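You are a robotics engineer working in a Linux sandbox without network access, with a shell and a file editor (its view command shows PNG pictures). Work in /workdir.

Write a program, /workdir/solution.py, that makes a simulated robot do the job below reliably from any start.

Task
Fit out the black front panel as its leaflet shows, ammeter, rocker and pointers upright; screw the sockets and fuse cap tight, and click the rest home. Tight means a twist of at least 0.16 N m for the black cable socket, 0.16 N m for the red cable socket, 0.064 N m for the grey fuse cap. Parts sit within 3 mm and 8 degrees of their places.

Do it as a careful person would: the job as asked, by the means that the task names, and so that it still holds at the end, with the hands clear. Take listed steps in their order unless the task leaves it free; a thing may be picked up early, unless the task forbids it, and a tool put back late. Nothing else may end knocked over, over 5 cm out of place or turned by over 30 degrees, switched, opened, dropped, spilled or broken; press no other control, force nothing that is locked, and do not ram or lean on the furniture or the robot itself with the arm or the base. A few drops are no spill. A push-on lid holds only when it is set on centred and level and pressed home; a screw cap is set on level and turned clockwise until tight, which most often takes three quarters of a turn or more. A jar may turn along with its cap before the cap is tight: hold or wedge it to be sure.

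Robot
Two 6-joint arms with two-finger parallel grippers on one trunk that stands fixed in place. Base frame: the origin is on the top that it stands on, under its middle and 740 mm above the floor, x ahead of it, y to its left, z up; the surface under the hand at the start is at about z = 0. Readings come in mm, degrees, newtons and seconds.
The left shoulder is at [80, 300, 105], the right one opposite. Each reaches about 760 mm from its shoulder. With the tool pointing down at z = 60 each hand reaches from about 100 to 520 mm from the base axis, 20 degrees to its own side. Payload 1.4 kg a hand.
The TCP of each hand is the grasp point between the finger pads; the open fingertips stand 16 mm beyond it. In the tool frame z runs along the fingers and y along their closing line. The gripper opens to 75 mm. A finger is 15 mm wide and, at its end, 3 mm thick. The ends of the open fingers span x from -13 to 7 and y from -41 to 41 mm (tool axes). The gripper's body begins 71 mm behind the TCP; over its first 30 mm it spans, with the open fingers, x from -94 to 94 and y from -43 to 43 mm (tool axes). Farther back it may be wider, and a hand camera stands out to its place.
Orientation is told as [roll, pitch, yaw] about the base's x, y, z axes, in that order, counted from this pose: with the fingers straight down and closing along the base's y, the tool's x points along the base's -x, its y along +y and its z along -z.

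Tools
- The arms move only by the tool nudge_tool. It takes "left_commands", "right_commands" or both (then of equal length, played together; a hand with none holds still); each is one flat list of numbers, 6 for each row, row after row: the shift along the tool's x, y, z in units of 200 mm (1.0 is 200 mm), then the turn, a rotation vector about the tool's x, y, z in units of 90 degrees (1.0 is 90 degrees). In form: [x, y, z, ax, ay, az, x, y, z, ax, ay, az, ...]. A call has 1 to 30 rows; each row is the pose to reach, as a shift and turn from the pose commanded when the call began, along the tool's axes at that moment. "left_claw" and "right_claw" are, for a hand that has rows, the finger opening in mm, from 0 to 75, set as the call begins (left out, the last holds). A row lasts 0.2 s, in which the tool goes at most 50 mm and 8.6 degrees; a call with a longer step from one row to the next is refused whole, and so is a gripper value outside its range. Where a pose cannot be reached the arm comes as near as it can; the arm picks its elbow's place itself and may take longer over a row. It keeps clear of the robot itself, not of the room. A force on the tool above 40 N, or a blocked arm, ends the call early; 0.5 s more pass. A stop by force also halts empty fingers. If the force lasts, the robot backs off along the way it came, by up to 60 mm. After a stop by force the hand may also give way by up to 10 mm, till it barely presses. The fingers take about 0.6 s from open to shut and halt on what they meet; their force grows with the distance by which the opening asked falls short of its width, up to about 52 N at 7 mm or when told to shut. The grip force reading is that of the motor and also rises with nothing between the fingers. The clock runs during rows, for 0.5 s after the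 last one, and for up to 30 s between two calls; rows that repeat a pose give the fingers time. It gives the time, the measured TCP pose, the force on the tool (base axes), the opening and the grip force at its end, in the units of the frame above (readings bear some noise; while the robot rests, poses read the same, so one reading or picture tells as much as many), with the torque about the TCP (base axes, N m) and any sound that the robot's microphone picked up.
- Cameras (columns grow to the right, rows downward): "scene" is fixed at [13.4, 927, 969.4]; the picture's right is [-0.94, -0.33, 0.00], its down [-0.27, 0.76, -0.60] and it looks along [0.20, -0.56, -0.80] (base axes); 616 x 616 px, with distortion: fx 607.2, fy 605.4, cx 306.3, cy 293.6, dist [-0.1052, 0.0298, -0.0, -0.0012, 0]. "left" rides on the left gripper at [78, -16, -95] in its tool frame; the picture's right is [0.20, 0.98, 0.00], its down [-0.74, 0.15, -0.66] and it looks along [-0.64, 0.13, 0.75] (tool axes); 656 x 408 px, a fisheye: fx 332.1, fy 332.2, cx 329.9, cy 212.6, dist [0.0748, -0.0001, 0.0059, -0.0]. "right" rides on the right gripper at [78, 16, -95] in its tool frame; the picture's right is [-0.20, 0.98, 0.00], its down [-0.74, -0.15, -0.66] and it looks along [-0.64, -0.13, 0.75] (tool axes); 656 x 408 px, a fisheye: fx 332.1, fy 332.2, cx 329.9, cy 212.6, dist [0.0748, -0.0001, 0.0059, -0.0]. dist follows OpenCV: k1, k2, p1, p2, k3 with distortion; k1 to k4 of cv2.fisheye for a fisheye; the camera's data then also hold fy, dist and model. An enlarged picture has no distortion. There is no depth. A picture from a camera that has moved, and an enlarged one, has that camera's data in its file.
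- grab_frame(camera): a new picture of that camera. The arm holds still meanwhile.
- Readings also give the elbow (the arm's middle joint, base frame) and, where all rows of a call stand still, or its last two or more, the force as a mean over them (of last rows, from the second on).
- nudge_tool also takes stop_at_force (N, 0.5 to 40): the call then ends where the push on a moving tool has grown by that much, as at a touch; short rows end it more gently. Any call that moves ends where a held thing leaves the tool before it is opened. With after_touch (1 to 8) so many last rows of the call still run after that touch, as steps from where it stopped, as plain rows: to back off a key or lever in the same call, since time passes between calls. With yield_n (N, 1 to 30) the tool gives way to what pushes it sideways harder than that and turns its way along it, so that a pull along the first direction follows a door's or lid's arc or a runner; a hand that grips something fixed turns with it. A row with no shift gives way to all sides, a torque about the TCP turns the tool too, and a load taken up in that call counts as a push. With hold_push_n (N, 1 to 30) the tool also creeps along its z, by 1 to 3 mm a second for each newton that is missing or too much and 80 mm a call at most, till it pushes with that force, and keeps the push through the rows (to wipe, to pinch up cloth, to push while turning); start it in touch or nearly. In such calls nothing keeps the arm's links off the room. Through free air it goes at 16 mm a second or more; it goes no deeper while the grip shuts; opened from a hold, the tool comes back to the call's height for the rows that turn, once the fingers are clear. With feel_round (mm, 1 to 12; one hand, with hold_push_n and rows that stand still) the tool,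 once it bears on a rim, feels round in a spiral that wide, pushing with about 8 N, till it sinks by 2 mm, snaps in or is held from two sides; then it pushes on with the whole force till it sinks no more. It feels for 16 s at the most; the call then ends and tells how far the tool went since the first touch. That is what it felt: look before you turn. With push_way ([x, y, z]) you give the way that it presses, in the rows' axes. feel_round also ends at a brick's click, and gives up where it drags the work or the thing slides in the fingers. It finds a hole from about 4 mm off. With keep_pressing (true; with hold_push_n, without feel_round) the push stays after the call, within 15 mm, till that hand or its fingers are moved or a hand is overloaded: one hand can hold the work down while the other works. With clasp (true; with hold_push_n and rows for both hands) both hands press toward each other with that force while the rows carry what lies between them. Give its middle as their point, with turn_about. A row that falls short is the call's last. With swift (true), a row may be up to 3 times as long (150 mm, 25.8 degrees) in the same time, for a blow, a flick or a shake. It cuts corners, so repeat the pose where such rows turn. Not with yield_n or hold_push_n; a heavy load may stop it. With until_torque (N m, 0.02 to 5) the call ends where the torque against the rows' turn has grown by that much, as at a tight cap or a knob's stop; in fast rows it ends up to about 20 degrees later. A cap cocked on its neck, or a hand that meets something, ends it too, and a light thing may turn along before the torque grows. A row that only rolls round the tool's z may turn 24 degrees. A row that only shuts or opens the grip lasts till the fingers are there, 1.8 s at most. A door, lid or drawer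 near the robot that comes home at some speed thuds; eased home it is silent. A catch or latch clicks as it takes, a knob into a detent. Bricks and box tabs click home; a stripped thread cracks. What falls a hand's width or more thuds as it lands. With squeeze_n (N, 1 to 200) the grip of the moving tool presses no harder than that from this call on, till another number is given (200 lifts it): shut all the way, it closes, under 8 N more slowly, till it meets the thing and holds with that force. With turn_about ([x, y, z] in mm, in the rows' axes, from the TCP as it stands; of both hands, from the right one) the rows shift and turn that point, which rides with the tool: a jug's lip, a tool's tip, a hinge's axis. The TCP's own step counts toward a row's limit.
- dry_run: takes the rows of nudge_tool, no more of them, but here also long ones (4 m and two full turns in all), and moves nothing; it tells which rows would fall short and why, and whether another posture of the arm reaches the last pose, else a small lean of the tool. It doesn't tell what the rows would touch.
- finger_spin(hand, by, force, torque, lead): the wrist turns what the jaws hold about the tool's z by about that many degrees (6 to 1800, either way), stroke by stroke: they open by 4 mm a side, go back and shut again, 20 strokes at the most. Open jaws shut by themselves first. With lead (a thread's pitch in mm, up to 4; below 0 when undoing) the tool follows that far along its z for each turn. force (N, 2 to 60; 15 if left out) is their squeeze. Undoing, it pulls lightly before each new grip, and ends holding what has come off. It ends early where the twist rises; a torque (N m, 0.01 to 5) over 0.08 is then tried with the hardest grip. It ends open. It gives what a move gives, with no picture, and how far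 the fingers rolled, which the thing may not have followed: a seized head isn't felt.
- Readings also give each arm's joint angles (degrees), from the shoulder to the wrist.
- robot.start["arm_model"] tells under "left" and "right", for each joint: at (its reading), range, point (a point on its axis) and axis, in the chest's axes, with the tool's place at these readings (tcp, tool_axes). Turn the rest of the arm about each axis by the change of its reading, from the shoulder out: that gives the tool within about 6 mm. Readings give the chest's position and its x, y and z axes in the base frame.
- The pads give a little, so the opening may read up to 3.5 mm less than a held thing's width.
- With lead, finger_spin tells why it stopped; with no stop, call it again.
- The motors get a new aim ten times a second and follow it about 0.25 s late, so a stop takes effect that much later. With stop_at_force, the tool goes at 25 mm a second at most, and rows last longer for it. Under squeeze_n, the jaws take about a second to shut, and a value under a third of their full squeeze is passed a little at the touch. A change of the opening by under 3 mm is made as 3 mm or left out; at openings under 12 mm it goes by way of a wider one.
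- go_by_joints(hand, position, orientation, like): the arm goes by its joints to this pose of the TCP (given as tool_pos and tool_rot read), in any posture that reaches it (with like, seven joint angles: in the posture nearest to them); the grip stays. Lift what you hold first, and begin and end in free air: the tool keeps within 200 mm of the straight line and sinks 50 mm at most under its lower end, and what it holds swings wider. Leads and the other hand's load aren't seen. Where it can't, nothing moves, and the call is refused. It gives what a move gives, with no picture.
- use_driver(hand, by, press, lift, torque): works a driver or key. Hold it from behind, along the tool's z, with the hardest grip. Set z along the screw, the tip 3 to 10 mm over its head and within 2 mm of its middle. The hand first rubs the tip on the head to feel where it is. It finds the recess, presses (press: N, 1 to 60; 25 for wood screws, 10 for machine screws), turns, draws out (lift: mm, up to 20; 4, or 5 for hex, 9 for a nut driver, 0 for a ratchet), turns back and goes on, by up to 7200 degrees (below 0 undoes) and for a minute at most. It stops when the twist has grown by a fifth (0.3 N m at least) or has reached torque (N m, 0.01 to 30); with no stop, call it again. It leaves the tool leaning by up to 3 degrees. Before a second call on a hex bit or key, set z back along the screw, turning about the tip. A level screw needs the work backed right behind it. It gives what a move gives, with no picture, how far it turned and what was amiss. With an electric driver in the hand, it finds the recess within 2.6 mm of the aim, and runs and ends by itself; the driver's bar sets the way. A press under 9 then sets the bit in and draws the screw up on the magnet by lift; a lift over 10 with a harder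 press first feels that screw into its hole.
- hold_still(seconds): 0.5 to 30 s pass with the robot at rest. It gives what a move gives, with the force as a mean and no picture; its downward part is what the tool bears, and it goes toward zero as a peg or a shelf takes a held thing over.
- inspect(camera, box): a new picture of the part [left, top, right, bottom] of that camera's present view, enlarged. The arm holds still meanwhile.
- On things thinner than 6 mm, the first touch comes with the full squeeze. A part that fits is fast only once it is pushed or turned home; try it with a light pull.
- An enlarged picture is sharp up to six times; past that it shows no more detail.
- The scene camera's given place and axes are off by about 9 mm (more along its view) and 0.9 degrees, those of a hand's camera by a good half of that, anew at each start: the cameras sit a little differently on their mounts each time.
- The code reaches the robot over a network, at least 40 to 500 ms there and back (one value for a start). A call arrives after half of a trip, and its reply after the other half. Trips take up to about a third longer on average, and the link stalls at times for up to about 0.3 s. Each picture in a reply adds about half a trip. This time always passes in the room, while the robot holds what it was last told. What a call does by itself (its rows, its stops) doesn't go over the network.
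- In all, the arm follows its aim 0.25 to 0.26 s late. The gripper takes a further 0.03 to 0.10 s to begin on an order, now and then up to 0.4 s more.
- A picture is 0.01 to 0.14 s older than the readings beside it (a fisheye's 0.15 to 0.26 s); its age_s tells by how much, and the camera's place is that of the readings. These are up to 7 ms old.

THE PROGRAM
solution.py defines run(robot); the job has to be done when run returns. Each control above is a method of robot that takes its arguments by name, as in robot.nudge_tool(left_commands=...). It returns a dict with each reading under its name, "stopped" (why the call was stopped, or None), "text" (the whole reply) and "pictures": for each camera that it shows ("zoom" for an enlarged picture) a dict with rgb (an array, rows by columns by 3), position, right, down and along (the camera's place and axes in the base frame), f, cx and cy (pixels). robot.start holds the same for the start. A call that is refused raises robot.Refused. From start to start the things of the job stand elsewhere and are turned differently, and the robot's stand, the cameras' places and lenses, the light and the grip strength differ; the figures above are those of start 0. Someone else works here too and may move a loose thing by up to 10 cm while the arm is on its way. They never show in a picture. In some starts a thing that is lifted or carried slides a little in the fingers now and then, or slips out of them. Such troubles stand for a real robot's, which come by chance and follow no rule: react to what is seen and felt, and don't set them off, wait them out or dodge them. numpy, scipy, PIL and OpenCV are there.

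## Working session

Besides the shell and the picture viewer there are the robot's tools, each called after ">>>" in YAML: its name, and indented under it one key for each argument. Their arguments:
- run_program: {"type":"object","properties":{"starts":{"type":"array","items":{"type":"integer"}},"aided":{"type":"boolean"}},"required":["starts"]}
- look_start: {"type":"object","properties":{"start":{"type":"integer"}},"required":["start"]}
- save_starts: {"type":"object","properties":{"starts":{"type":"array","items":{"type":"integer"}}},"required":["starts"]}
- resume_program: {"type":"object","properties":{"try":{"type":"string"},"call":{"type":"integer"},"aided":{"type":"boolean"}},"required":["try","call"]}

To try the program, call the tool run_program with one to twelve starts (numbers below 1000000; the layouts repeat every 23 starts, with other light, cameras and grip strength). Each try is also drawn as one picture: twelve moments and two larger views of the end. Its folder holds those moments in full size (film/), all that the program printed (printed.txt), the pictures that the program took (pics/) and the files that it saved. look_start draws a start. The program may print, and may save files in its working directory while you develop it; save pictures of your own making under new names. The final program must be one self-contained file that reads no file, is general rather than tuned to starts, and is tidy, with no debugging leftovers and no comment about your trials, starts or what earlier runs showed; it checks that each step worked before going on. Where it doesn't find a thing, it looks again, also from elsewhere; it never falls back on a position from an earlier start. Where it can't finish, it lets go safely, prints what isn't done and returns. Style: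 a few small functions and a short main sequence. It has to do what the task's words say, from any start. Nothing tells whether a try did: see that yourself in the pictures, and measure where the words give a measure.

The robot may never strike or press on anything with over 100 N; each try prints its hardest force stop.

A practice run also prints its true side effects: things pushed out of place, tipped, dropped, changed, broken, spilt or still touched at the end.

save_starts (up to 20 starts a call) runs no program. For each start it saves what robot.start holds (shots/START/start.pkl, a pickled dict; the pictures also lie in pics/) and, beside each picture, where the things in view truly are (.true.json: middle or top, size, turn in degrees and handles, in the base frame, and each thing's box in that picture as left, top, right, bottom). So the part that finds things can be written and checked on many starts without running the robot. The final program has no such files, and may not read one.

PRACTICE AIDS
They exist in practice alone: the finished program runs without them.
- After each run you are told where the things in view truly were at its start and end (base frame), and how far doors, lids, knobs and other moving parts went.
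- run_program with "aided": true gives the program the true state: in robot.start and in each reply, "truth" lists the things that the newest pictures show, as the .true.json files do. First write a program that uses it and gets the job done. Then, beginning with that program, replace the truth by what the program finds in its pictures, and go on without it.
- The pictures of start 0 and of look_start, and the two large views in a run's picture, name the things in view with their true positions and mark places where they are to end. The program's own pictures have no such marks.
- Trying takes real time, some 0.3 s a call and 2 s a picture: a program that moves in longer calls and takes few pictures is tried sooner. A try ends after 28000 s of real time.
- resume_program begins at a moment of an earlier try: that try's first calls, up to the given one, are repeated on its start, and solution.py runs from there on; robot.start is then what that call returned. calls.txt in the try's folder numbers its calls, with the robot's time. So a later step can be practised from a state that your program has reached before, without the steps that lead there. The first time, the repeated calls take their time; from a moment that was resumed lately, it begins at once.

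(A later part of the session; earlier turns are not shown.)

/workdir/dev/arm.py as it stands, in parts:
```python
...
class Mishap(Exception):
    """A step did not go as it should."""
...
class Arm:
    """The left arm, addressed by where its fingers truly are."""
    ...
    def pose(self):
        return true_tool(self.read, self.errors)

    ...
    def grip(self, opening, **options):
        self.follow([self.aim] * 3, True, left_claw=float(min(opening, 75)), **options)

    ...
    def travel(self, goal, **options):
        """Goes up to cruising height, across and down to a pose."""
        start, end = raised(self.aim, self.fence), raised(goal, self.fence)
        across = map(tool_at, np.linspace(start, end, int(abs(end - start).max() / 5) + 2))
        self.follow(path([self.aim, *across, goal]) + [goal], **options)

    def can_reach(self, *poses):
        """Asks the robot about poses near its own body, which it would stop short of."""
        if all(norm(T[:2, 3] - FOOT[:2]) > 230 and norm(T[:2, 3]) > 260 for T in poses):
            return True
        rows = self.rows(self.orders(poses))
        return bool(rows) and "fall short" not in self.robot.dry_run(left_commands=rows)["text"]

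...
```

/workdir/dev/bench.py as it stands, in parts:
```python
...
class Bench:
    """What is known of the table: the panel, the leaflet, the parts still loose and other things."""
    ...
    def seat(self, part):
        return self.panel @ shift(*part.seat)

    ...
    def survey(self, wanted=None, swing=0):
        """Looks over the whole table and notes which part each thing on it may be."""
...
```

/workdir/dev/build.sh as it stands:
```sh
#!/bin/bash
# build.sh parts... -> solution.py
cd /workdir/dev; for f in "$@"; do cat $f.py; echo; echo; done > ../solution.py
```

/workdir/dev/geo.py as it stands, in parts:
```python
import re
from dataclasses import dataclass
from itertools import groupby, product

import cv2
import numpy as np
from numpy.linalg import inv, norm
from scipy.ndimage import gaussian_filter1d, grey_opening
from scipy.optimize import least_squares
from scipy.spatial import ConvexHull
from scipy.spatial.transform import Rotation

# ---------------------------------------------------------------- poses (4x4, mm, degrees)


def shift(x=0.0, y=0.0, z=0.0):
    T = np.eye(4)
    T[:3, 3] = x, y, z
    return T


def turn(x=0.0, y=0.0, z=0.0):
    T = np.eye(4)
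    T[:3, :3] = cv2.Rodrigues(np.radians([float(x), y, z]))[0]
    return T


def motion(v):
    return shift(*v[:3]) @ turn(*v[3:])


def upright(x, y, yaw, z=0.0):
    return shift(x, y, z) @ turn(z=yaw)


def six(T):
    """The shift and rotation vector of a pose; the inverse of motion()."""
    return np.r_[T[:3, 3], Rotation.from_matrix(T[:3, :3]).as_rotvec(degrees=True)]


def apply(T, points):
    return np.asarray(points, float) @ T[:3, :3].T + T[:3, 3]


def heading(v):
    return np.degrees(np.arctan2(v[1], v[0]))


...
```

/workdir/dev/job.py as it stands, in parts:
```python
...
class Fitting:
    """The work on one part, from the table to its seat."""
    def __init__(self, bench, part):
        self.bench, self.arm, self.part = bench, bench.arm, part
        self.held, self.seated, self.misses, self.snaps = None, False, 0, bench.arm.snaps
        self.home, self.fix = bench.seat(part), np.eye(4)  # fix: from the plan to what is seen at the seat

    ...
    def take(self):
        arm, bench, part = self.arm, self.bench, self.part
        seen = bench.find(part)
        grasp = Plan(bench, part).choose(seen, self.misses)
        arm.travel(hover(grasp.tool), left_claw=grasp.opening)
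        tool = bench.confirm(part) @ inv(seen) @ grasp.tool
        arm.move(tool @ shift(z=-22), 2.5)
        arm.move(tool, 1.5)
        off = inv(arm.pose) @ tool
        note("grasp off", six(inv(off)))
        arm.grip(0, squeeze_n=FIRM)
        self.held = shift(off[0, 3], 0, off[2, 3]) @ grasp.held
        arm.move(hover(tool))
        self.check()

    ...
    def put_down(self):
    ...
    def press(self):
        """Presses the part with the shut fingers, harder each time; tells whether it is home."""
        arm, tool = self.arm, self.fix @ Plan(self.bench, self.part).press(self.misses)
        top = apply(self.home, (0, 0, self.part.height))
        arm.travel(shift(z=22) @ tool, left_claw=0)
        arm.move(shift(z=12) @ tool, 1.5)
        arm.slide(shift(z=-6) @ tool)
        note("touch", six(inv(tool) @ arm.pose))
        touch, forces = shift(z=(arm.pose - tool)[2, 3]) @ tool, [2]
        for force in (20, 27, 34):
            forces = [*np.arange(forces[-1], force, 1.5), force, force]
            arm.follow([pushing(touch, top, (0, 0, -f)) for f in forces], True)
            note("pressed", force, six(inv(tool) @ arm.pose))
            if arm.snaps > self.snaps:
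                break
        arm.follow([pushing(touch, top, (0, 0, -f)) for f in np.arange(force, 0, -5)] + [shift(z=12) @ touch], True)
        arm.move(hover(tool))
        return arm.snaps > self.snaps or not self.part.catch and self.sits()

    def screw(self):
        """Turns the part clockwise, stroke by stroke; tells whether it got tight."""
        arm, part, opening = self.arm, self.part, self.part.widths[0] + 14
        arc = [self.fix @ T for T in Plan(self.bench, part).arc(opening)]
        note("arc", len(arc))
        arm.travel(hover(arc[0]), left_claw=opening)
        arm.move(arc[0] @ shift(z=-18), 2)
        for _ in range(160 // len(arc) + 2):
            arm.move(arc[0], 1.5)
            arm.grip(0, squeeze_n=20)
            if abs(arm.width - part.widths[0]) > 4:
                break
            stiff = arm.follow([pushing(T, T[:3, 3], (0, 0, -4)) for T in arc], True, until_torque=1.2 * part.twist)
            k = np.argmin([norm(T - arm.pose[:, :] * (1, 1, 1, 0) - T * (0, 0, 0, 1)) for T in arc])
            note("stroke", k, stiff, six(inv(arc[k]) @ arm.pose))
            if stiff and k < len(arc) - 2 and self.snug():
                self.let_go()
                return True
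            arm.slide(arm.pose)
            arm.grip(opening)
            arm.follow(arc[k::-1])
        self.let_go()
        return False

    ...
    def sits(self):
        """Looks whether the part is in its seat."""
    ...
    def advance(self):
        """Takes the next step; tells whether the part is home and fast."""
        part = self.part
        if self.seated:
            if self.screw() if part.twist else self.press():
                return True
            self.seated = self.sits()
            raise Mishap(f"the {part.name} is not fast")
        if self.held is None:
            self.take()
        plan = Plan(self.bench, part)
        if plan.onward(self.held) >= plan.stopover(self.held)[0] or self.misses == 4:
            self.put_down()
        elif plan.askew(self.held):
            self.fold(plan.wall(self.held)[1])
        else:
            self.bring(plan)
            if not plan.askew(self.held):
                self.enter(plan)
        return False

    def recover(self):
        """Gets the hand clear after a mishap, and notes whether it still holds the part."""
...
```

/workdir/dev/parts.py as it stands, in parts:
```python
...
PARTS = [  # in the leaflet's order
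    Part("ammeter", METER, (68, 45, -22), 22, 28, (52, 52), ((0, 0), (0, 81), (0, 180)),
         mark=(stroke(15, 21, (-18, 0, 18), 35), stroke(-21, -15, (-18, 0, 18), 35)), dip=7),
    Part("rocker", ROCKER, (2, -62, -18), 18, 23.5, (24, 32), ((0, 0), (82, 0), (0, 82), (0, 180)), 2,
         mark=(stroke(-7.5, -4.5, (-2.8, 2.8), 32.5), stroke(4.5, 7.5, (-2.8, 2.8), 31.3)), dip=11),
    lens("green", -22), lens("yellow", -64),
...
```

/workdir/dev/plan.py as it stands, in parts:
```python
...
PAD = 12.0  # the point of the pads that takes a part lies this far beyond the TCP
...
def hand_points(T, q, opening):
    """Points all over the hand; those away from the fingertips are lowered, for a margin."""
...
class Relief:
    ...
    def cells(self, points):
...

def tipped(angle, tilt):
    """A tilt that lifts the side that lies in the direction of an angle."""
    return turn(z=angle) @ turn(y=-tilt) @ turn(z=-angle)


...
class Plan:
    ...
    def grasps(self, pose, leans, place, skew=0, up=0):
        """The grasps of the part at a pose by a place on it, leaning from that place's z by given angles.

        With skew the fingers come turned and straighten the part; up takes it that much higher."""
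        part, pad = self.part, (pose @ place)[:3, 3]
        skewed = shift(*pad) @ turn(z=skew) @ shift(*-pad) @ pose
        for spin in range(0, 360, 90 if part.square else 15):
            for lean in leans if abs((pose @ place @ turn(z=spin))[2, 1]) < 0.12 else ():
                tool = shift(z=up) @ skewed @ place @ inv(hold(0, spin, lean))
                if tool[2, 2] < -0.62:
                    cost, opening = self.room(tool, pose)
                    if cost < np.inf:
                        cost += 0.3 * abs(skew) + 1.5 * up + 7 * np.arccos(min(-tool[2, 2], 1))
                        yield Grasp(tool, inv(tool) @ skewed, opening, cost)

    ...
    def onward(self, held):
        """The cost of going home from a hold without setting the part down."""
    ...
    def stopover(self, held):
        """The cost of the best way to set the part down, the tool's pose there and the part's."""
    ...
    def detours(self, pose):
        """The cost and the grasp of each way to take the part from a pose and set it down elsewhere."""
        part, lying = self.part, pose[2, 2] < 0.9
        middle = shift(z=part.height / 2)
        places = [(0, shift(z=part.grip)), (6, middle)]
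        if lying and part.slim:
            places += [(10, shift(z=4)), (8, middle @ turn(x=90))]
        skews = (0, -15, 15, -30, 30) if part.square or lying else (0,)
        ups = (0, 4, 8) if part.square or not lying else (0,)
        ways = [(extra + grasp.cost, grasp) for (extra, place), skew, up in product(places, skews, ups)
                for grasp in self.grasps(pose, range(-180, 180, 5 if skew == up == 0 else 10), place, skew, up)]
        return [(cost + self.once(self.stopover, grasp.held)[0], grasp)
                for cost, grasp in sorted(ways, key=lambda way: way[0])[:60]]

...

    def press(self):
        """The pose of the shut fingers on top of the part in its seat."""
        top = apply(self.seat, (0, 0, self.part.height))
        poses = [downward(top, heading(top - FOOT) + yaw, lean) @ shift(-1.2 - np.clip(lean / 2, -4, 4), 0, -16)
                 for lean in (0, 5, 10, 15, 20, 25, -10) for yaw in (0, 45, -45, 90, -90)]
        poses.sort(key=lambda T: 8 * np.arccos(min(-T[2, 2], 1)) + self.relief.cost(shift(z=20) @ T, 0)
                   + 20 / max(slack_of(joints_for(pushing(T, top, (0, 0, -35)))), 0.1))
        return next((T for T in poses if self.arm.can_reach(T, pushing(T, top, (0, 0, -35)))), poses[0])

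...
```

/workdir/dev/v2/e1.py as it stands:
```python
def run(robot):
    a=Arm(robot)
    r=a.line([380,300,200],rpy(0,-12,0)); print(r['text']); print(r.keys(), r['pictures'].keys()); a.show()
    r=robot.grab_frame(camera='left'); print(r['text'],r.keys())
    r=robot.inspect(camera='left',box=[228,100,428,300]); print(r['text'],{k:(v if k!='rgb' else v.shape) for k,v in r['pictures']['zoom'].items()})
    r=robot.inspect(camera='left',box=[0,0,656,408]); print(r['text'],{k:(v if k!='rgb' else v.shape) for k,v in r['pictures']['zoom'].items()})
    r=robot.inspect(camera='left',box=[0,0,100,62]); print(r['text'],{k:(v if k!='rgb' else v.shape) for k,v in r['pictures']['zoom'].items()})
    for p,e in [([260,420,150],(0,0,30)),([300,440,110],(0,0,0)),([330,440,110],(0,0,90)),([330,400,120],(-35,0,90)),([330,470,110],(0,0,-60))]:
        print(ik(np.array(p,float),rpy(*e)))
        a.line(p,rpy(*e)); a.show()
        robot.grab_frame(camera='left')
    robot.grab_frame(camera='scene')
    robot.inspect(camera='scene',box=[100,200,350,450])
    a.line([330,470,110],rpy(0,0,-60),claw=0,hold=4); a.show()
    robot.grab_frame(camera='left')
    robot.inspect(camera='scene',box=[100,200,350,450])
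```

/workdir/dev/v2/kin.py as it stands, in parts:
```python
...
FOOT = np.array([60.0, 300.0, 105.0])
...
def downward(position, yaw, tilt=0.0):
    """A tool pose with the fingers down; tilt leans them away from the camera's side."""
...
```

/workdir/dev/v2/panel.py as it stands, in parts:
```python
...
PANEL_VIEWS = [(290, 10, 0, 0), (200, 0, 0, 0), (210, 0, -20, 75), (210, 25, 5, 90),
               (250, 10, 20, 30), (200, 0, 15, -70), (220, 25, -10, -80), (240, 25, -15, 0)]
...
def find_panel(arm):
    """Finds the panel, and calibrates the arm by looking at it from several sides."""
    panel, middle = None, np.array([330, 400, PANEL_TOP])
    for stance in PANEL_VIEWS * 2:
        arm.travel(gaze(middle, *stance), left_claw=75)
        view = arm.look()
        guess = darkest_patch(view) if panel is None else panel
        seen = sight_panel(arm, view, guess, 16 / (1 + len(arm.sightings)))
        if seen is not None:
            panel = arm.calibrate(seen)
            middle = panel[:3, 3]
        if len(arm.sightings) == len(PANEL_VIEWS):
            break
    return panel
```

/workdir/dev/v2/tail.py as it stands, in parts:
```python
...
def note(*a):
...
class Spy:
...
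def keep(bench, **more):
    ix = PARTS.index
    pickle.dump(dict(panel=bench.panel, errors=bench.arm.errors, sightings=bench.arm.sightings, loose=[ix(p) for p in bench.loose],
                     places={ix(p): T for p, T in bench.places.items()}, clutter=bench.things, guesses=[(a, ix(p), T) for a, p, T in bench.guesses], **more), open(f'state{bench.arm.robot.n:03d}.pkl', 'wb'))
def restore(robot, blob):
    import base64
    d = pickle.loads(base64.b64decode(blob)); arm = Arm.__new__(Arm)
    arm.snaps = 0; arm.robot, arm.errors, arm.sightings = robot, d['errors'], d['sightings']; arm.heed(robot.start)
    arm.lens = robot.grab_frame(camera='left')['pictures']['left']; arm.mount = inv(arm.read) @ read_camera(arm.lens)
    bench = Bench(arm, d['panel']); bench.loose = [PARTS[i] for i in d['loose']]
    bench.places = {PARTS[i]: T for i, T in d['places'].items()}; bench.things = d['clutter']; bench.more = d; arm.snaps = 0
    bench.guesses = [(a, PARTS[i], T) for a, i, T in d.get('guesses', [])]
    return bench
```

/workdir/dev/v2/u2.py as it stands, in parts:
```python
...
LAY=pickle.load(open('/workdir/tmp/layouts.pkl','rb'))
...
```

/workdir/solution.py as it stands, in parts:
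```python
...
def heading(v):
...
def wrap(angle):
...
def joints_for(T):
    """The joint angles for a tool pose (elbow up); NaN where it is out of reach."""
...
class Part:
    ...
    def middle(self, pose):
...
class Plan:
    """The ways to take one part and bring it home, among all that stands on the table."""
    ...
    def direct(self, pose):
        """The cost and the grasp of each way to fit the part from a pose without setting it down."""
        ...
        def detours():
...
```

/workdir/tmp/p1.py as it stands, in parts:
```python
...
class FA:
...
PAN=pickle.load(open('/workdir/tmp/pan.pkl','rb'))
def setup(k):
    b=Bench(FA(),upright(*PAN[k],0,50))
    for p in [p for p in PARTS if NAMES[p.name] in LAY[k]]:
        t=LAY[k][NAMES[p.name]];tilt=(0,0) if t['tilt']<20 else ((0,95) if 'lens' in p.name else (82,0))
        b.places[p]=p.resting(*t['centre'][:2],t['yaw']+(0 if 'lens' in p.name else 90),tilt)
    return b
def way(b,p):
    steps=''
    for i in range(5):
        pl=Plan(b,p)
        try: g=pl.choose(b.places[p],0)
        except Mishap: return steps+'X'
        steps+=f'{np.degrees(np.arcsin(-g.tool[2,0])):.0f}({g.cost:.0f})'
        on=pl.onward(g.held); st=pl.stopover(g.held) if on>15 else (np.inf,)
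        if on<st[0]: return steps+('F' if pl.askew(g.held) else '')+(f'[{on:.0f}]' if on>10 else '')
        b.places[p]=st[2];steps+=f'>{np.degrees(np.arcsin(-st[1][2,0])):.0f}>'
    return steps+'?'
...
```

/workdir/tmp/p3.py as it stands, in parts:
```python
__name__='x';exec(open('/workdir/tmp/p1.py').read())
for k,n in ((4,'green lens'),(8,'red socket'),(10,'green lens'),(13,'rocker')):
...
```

```bash
cd /workdir; cat > tmp/ed.py <<'E'
def sub(f,a,b,n=1):
    s=open(f).read(); assert a in s,(f,a[:50]); open(f,'w').write(s.replace(a,b,n))
def between(f,a,b,new):
    s=open(f).read(); i=s.index(a); j=s.index(b,i) if b else len(s); open(f,'w').write(s[:i]+new+s[j:])
A,B,P,J,V='dev/arm.py dev/bench.py dev/plan.py dev/job.py dev/vis.py'.split()
E
python3 - <<'E'
exec(open('tmp/ed.py').read())
sub('dev/geo.py','from dataclasses','from contextlib import suppress\nfrom dataclasses')
sub(P,'''def tipped(''','''def swung(held, angle):
    """A hold after the part has swung between the pads."""
    return shift(z=PAD) @ turn(y=angle) @ shift(z=-PAD) @ held


def tipped(''')
sub(P,'''    def press(self):
        """The pose of the shut fingers on top of the part in its seat."""''','''    def press(self, doubt):
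        """The pose of the shut fingers on top of the part in its seat; doubt passes over the best."""''')
sub(P,'for T in poses if self.arm.can_reach(T, pushing','for T in poses[doubt:] if self.arm.can_reach(T, pushing')
sub(J,'''        self.held, self.seated, self.misses, self.snaps = None, False, 0, bench.arm.snaps
''','''        self.held, self.seated, self.snaps = None, False, bench.arm.snaps
        self.misses = self.steps = 0  # all mishaps; the steps taken with the present hold
''')
sub(J,'''        self.held = shift(off[0, 3], 0, off[2, 3]) @ grasp.held
''','''        self.held, self.steps = shift(off[0, 3], 0, off[2, 3]) @ grasp.held, 0
''')
sub(J,'''np.argmin([norm(T - arm.pose[:, :] * (1, 1, 1, 0) - T * (0, 0, 0, 1)) for T in arc])''','np.argmax(np.array(arc)[:, :, 0] @ arm.pose[:, 0])')
sub(J,'''        if plan.onward(self.held) >= plan.stopover(self.held)[0] or self.misses == 4:
''','''        self.steps += 1
        if self.steps > 4 or plan.onward(self.held) >= plan.stopover(self.held)[0]:
''')
sub(J,'.press(self.misses)','.press(self.presses)')
sub(J,'''        top = apply(self.home, (0, 0, self.part.height))
''','''        top = apply(self.home, (0, 0, self.part.height))
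        self.presses += 1
''')
sub(J,'self.misses = self.steps = 0  # all mishaps; the steps taken with the present hold','self.misses = self.presses = self.steps = 0  # steps: those taken with the present hold')
open(J,'a').write('''
    def complete(self):
        """Works the part home, trying again after each mishap; tells whether it got there."""
        for _ in range(25):
            try:
                if self.advance():
                    self.bench.loose.remove(self.part)
                    return True
            except Mishap as mishap:
                note("MISHAP", mishap)
                print(f"{self.part.name}: {mishap}")
                with suppress(Mishap):
                    self.recover()
                if self.misses > 6:
                    break
        if self.held is not None:
            with suppress(Mishap):
                self.put_down()
        return False
''')
open('dev/main.py','w').write('''def run(robot):
    arm, left = Arm(robot), PARTS
    try:
        bench = Bench(arm, find_panel(arm))
        bench.survey()
        left = bench.loose
        while left and Fitting(bench, left[0]).complete():
            pass
        arm.travel(downward(FOOT + (240, 0, 70), 0), left_claw=75)
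    except Mishap as mishap:
        print(f"Stopped: {mishap}")
    print("Not fitted: " + ", ".join(part.name for part in left) if left else "The panel is fitted out.")
''')
sub('dev/panel.py','''        if len(arm.sightings) == len(PANEL_VIEWS):
            break
    return panel''','''        if len(arm.sightings) == len(PANEL_VIEWS):
            break
    if len(arm.sightings) < 4:
        raise Mishap("the panel is not to be found")
    return panel''')
sub('dev/tail.py',"clutter=bench.things,","clutter=bench.things, leaflet=bench.leaflet,")
sub('dev/tail.py',"bench.more = d;","bench.more = d; bench.leaflet = d['leaflet'];")
open('dev/e12.py','w').write('''import traceback
def job(bench, parts):
    for part in parts:
        note('=====', part.name); keep(bench); w = Fitting(bench, part)
        try:
            ok = w.complete()
            note('DONE' if ok else 'FAILED', part.name, w.misses)
            if ok and part.mark: w.sits()
        except Exception: note('CRASH', traceback.format_exc()[-700:].replace('\\n', ' ')); ok = False; bench.arm.grip(60)
        if not ok: bench.loose.remove(part)
def run(robot):
    robot = Spy(robot); arm = Arm(robot)
    panel = find_panel(arm); note('PANEL', six(panel), arm.errors)
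    bench = Bench(arm, panel); bench.survey(); keep(bench)
    job(bench, list(PARTS))
    arm.travel(downward(FOOT + (240, 0, 70), 0), left_claw=75)
''')
sub('tmp/p1.py',"b=Bench(FA(),upright(*PAN[k],0,50))","b=Bench(FA(),upright(*PAN[k],0,50));t=LAY[k].get('panel leaflet');b.leaflet=upright(*t['centre'][:2],t['yaw']+90)@shift(-92) if t else b.panel@shift(154,52,-50)")
sub('tmp/p1.py',"on=pl.onward(g.held);","steps+='e'*int(abs(g.held[1,2])>.7);on=pl.onward(g.held);")
E
cat tmp/p1.py | head -3 >/dev/null; (python3 tmp/p1.py 0 1 2 3 4 5 6 7 8 9 10 > tmp/o1.txt 2>&1 & python3 tmp/p1.py 11 12 13 14 15 16 17 18 19 20 21 22 > tmp/o2.txt 2>&1; wait); cat tmp/o1.txt tmp/o2.txt
```

```text
0 6 amm:10(4) roc:0(2) gre:-10(19)e>0>-10(6)F yel:0(3)F bla:25(6)>25>0(2) red:0(2) fus:0(2) fus:0(2) red:0(3) blu:5(3)
1 9 amm:0(3)>0>0(2) roc:42(8)>-33>0(2) gre:-5(26)F yel:0(2)F bla:0(2) fus:0(2) fus:0(3) red:0(3) blu:0(2)
2 10 amm:20(6) roc:-22(5)>48>0(2) gre:-10(12)e>0>-5(6)F yel:X bla:0(3) red:0(3) fus:-10(4) fus:0(2) red:0(3) blu:0(2)
3 11 amm:15(5) roc:-2(3)>-2>-22(5)>48>0(2) gre:-15(13)F yel:0(4)>0>0(2)F bla:0(2) red:0(2) fus:45(8)F fus:0(13) red:0(3) blu:0(2)
4 6 amm:0(3) roc:-5(3) gre:25(9)>25>0(3)F yel:0(3)F bla:-5(5) red:0(2) fus:15(5) fus:0(2) red:0(2) blu:0(2)
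5 9 amm:5(3) roc:47(10)>-33>0(2) gre:15(13)>15>0(2)F yel:0(2)>0>0(2)F bla:0(2) red:0(2) fus:0(2) fus:0(2) red:15(6) blu:0(3)
6 5 amm:0(3) roc:27(6)>-43>-0(2) gre:0(3)F yel:0(3)F bla:0(2) red:0(2) fus:0(3) fus:0(7) red:-10(6) blu:0(3)
7 8 amm:10(4) roc:2(18)>2>27(6)>-43>-0(2) gre:0(8)F yel:-25(10)F bla:0(2) red:0(2) fus:0(2) fus:0(5) red:0(3) blu:0(2)
8 10 amm:0(4) roc:47(9)>-33>0(2) gre:0(2)>0>0(2)F yel:5(10)e>0>0(6)F bla:0(2) red:35(7)>33>0(2) fus:0(3) fus:0(2) red:0(2) blu:-15(5)
9 8 amm:0(3) roc:7(4)>7>47(9)>-33>0(2) gre:0(4)F yel:0(2)F bla:0(3) red:0(3) fus:0(2) fus:0(3) red:0(3) blu:0(2)
10 9 amm:0(3) roc:3(6)>3>-22(5)>48>0(2) gre:25(14)>25>0(2)F yel:0(17)e>0>0(2)F bla:0(3) red:0(2) fus:-10(4) fus:0(2) red:0(2) blu:0(2)
11 7 amm:15(5) roc:10(4) gre:5(11)>5>0(2)F yel:0(12)e>0>0(2)F bla:0(2) red:0(2) fus:0(3) fus:25(6)>25>0(2) red:15(9) blu:0(3)
12 7 amm:15(5) roc:47(9)>-33>0(2) gre:-10(7)>-10>0(2)F yel:0(5)F bla:0(2) red:0(3) fus:10(5) fus:0(3) red:0(3) blu:0(2)
13 9 amm:5(4) roc:-8(27)>-8>47(9)>-33>0(2) gre:0(2)F yel:15(10)>15>0(2)F bla:0(3) red:0(2) fus:0(3) fus:0(3) red:0(3) blu:0(2)
14 10 amm:10(4) roc:47(9)>-33>0(2) gre:-10(9)e>0>-5(6)F yel:-5(6)>-5>0(2)F bla:25(6)>25>0(2) red:0(2) fus:-5(4) fus:0(2) red:0(2) blu:0(2)
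15 6 amm:0(2) roc:47(9)>-33>-0(2) gre:0(3)F yel:0(2)F bla:0(2) red:0(11) fus:0(3) fus:0(2) red:0(2) blu:0(3)
16 11 amm:10(4) roc:0(3) gre:-35(10)>-33>-0(2)F yel:0(6)e>0>0(2)F bla:15(5)>15>0(2) red:0(3) fus:0(2) fus:10(4)>10>0(2) red:0(2) blu:0(2)
17 6 amm:-5(5) roc:0(3) gre:20(9)>20>0(2)F yel:0(2)>0>0(2)F bla:0(2) red:0(2) fus:0(2) fus:0(3) red:0(3) blu:0(12)
18 8 amm:0(3) roc:47(9)>-33>0(2) gre:0(3)>0>0(2)F yel:10(8)>10>0(2)F bla:0(2) red:0(2) fus:-5(7) fus:0(2) red:0(3) blu:0(3)
19 9 amm:10(4) roc:-22(5)>48>0(2) gre:0(3)>0>0(2)F yel:15(8)>15>0(2)F bla:0(14) red:0(2) fus:0(3) fus:0(2) red:0(3) blu:0(3)
20 9 amm:-10(4) roc:47(9)>-33>-0(2) gre:0(2)>0>0(2)F yel:0(13)>0>0(2)F bla:0(2) red:0(2) fus:0(3) fus:0(3) red:0(3) blu:0(2)
21 7 amm:10(4) roc:18(5)>18>-22(5)>48>0(3) gre:X yel:0(4)F bla:0(3) red:0(2) fus:0(2) fus:0(2) red:0(2) blu:0(2)
22 9 amm:15(7) roc:33(8)>33>-22(5)>48>0(2) gre:0(2)F yel:0(6)F bla:0(4) red:0(3) fus:0(3) fus:-15(6)>-15>0(2) red:0(2) blu:0(2)
```

```bash
cd /workdir; dev/build.sh geo kin vis models parts match arm panel bench plan job tail e12; python3 -c "import ast;ast.parse(open('solution.py').read())"; cat > tmp/p4.py <<'E'
exec(open('/workdir/tmp/p1.py').read().split("if __name__")[0])
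for k,p in ((2,PARTS[3]),(21,PARTS[2])):
    b=setup(k);pl=Plan(b,p);pose=b.places[p]
    print(k,p.middle(pose),heading(pose[:,2]),norm(p.middle(pose)[:2]-FOOT[:2]),six(inv(b.panel)@b.leaflet))
    ws=sorted(pl.direct(pose)+pl.detours(pose),key=lambda w:w[0])
    print(len(ws))
    for c,g in ws[:6]: print(round(c),round(g.cost),'tilt',np.degrees(np.arcsin(-g.tool[2,0])).round(),'rel',wrap(heading(-g.tool[:,0])-heading(g.tool[:3,3]-FOOT)).round(),g.tool[:3,3],joints_for(g.tool),b.arm.can_reach(g.tool))
E
python3 tmp/p4.py
```

```text
2 [557.   190.     7.84] -82.0 509.02750416848795 [154.  52. -50.   0.   0.   0.]
0
21 [178.   215.     7.84] 145.0 145.4269576110289 [154.  52. -50.   0.   0.   0.]
6
34 23 tilt 15.0 rel 31.0 [167.93 220.16  18.69] [ 36.61 -33.94 151.73  49.35  97.8   30.73] False
39 21 tilt 15.0 rel 31.0 [174.91 215.27  19.43] [ 36.52 -31.36 150.49  48.01  97.78  30.64] False
43 30 tilt 25.0 rel 32.0 [165.97 220.33  17.97] [ 45.5  -44.97 156.65  48.8  105.93  37.74] False
45 27 tilt 25.0 rel 32.0 [172.95 215.44  18.72] [ 44.74 -42.15 155.73  46.69 105.67  37.  ] False
49 31 tilt 25.0 rel 16.0 [173.23 216.73  18.72] [ 40.72 -45.32 157.    44.75  98.6   18.92] False
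54 34 tilt 35.0 rel 32.0 [171.14 215.6   17.67] [ 56.71 -51.23 160.29  47.49 116.76  46.06] False
```

```bash
cd /workdir; python3 - <<'E'
exec(open('tmp/ed.py').read())
sub(P,'''        for spin in range(0, 360, 90 if part.square else 15):
            for lean in leans if abs((pose @ place @ turn(z=spin))[2, 1]) < 0.12 else ():''','''        for spin in range(0, 360, 90 if part.square or place[2, 2] < 0.5 else 15):
            for lean in leans if abs((pose @ place @ turn(z=spin))[2, 1]) < 0.3 else ():''')
sub(P,"cost += 0.3 * abs(skew) + 1.5 * up + 7 * np.arccos(min(-tool[2, 2], 1))","cost += 0.3 * abs(skew) + 1.5 * up + 7 * np.arccos(min(-tool[2, 2], 1)) + 15 * abs(tool[2, 1])")
sub(P,"skews = (0, -15, 15, -30, 30) if","skews = (0, -15, 15, -30, 30, -45, 45) if")
E
time python3 tmp/p4.py; cat > tmp/p5.py <<'E'
exec(open('/workdir/tmp/p1.py').read().split("if __name__")[0])
k,p=2,PARTS[3];b=setup(k);pl=Plan(b,p);pose=b.places[p];R=pl.relief
for yaw in (-40,-25,-10,5):
  for tilt in (10,20,30,40):
    T=downward(p.middle(pose),yaw,tilt)@shift(z=-PAD);q=joints_for(T)
    if not np.isfinite(q).all(): print(yaw,tilt,'far');continue
    pts=hand_points(T,q,38);c=pts[:,2]-R.tight[R.cells(pts)];i=c.argmin();print(yaw,tilt,q,c.min().round(),apply(inv(T),pts[i]).round(),apply(inv(b.panel),pts[i]).round())
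E
python3 tmp/p5.py
```

```text
2 [557.   190.     7.84] -82.0 509.02750416848795 [154.  52. -50.   0.   0.   0.]
21
33 16 tilt -0.0 rel -71.0 [553.93 189.6   19.44] [ 19.27  47.94  62.64  56.01  96.63 -64.83] True
33 13 tilt -0.0 rel -72.0 [552.41 200.41  20.39] [ 18.11  46.48  65.01  54.96  96.36 -65.97] True
34 13 tilt 5.0 rel -73.0 [552.3  201.45  20.35] [ 16.42  43.78  69.17  51.42  91.34 -67.74] True
34 13 tilt -5.0 rel -70.0 [552.55 199.37  20.34] [ 19.69  49.67  60.17  58.98 101.23 -64.07] True
35 22 tilt -25.0 rel -113.0 [555.13 177.52  17.97] [  26.14   50.53   64.44   60.01  114.52 -101.95] True
35 23 tilt 15.0 rel -24.0 [555.7  183.43  18.69] [ 13.21  56.08  45.34  64.8   84.01 -23.07] True
21 [178.   215.     7.84] 145.0 145.4269576110289 [154.  52. -50.   0.   0.   0.]
20
34 23 tilt 15.0 rel 31.0 [167.93 220.16  18.69] [ 36.61 -33.94 151.73  49.35  97.8   30.73] False
38 27 tilt 15.0 rel 47.0 [167.96 219.35  18.69] [ 36.93 -32.82 151.13  51.32 100.9   45.94] True
39 21 tilt 15.0 rel 31.0 [174.91 215.27  19.43] [ 36.52 -31.36 150.49  48.01  97.78  30.64] False
42 32 tilt -5.0 rel -134.0 [169.99 219.7   19.05] [  59.84  -38.19  155.16   61.3    94.69 -110.23] True
43 30 tilt 25.0 rel 32.0 [165.97 220.33  17.97] [ 45.5  -44.97 156.65  48.8  105.93  37.74] False
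44 32 tilt -15.0 rel -133.0 [167.96 219.35  18.69] [ 76.05 -38.87 158.42  59.4  104.96 -94.09] True
-40 10 [ 13.11  66.52  24.88  79.66  85.5  -26.54] -22.0 [ 12.  44. -51.] [ 193. -162.   18.]
-40 20 [ 11.42  48.48  59.63  54.17  80.58 -27.11] -18.0 [  4.  42. -51.] [ 190. -162.   16.]
-40 30 [  9.57  39.04  78.38  36.12  75.33 -26.96] -22.0 [ -4.  40. -46.] [ 189. -163.   10.]
-40 40 [  7.59  32.58  93.14  18.96  69.85 -25.93] -19.0 [-13.  39. -45.] [ 187. -163.    9.]
-25 10 [ 12.77  66.49  24.99  78.75  87.89 -12.04] 3.0 [ 7. 19. 16.] [ 184. -190.  -47.]
-25 20 [ 11.98  47.31  61.88  51.29  85.58 -12.26] 2.0 [ 7. 19. 16.] [ 185. -191.  -48.]
-25 30 [ 11.1   37.25  81.76  31.72  83.1  -12.1 ] 1.0 [ 7. 19. 16.] [ 186. -191.  -49.]
-25 40 [ 10.14  30.35  97.43  13.18  80.51 -11.49] -16.0 [ 99.   3. -80.] [  61. -150.  -35.]
-10 10 [12.42 66.48 25.01 78.52 90.42  2.38] 3.0 [ 7. 19. 16.] [ 179. -190.  -47.]
-10 20 [12.58 47.02 62.44 50.57 90.88  2.42] 2.0 [ 7. 19. 16.] [ 180. -190.  -48.]
-10 30 [12.76 36.81 82.6  30.63 91.38  2.39] 1.0 [ 7. 19. 16.] [ 181. -191.  -49.]
-10 40 [12.95 29.8  98.48 11.76 91.89  2.26] 0.0 [ 7. 19. 16.] [ 183. -191.  -50.]
5 10 [12.07 66.49 24.96 78.98 92.92 16.83] -132.0 [-93.  42. -51.] [ 259. -161.   36.]
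5 20 [13.17 47.59 61.32 52.01 96.12 17.14] -88.0 [-92.  42. -51.] [ 243. -163.   49.]
5 30 [14.39 37.69 80.93 32.81 99.55 16.95] -43.0 [-92.  44. -52.] [ 225. -162.   59.]
5 40 [ 15.7   30.89  96.38  14.6  103.13  16.14] 0.0 [ 7. 19. 16.] [ 178. -191.  -50.]
real	0m5.235s
user	0m5.149s
sys	0m0.258s
```

```bash
cd /workdir; ls; ls dev tmp | head -120; wc -l dev/*.py; cat dev/build.sh
```

```text
dev
pics
runs
shots
solution.py
start0
tmp
dev:
arm.py
bench.py
blob.py
blob.sh
build.sh
e1.py
e10.py
e11.py
e12.py
e2.py
e3.py
e4.py
e5.py
e6.py
e7.py
e8.py
e9.py
geo.py
ins.sh
job.py
kin.py
kin0.py
lg.sh
lib0.py
ls.sh
main.py
match.py
models.py
mont.py
panel.py
parts.py
plan.py
t1.py
t2.py
t3.py
t4.py
t5.py
tail.py
u2.py
util.py
v1
v2
vis.py

tmp:
a.png
a.txt
a_010_start0.png
a_010_start29.png
a_010_start6.png
b.png
b.txt
c1.py
c2.py
ed.py
f1.py
f2.py
f3.py
f4.py
f5.py
f6.py
fit_blueknob.png
fit_cap.png
fit_fuse.png
fit_lens.png
fit_redknob.png
fit_rocker.png
fit_socket.png
fitdata.pkl
i1.py
i2.py
i3.py
l1.py
layouts.pkl
log.txt
m.png
m0.png
m12.png
m18.png
m6.png
mont.py
o1.txt
o2.txt
p1.py
p2.py
p3.py
p4.py
p5.py
pan.pkl
panel_009_start29.png
panel_009_start6.png
pnp_010_start0.pkl
pnp_010_start29.pkl
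pnp_010_start6.pkl
ps.py
r1.py
s1.py
s2.py
v1.py
z.png
   178 dev/arm.py
   200 dev/bench.py
     1 dev/blob.py
    16 dev/e1.py
    71 dev/e10.py
    65 dev/e11.py
    16 dev/e12.py
    19 dev/e2.py
     9 dev/e3.py
    29 dev/e4.py
    25 dev/e5.py
    12 dev/e6.py
    32 dev/e7.py
    13 dev/e8.py
    17 dev/e9.py
    53 dev/geo.py
   254 dev/job.py
    87 dev/kin.py
    19 dev/kin0.py
    73 dev/lib0.py
    12 dev/main.py
    91 dev/match.py
    30 dev/models.py
    12 dev/mont.py
    52 dev/panel.py
    93 dev/parts.py
   297 dev/plan.py
     5 dev/t1.py
    64 dev/t2.py
    18 dev/t3.py
    43 dev/t4.py
    17 dev/t5.py
    52 dev/tail.py
    80 dev/u2.py
    21 dev/util.py
   213 dev/vis.py
  2289 total
#!/bin/bash
# build.sh parts... -> solution.py
cd /workdir/dev; for f in "$@"; do cat $f.py; echo; echo; done > ../solution.py
```

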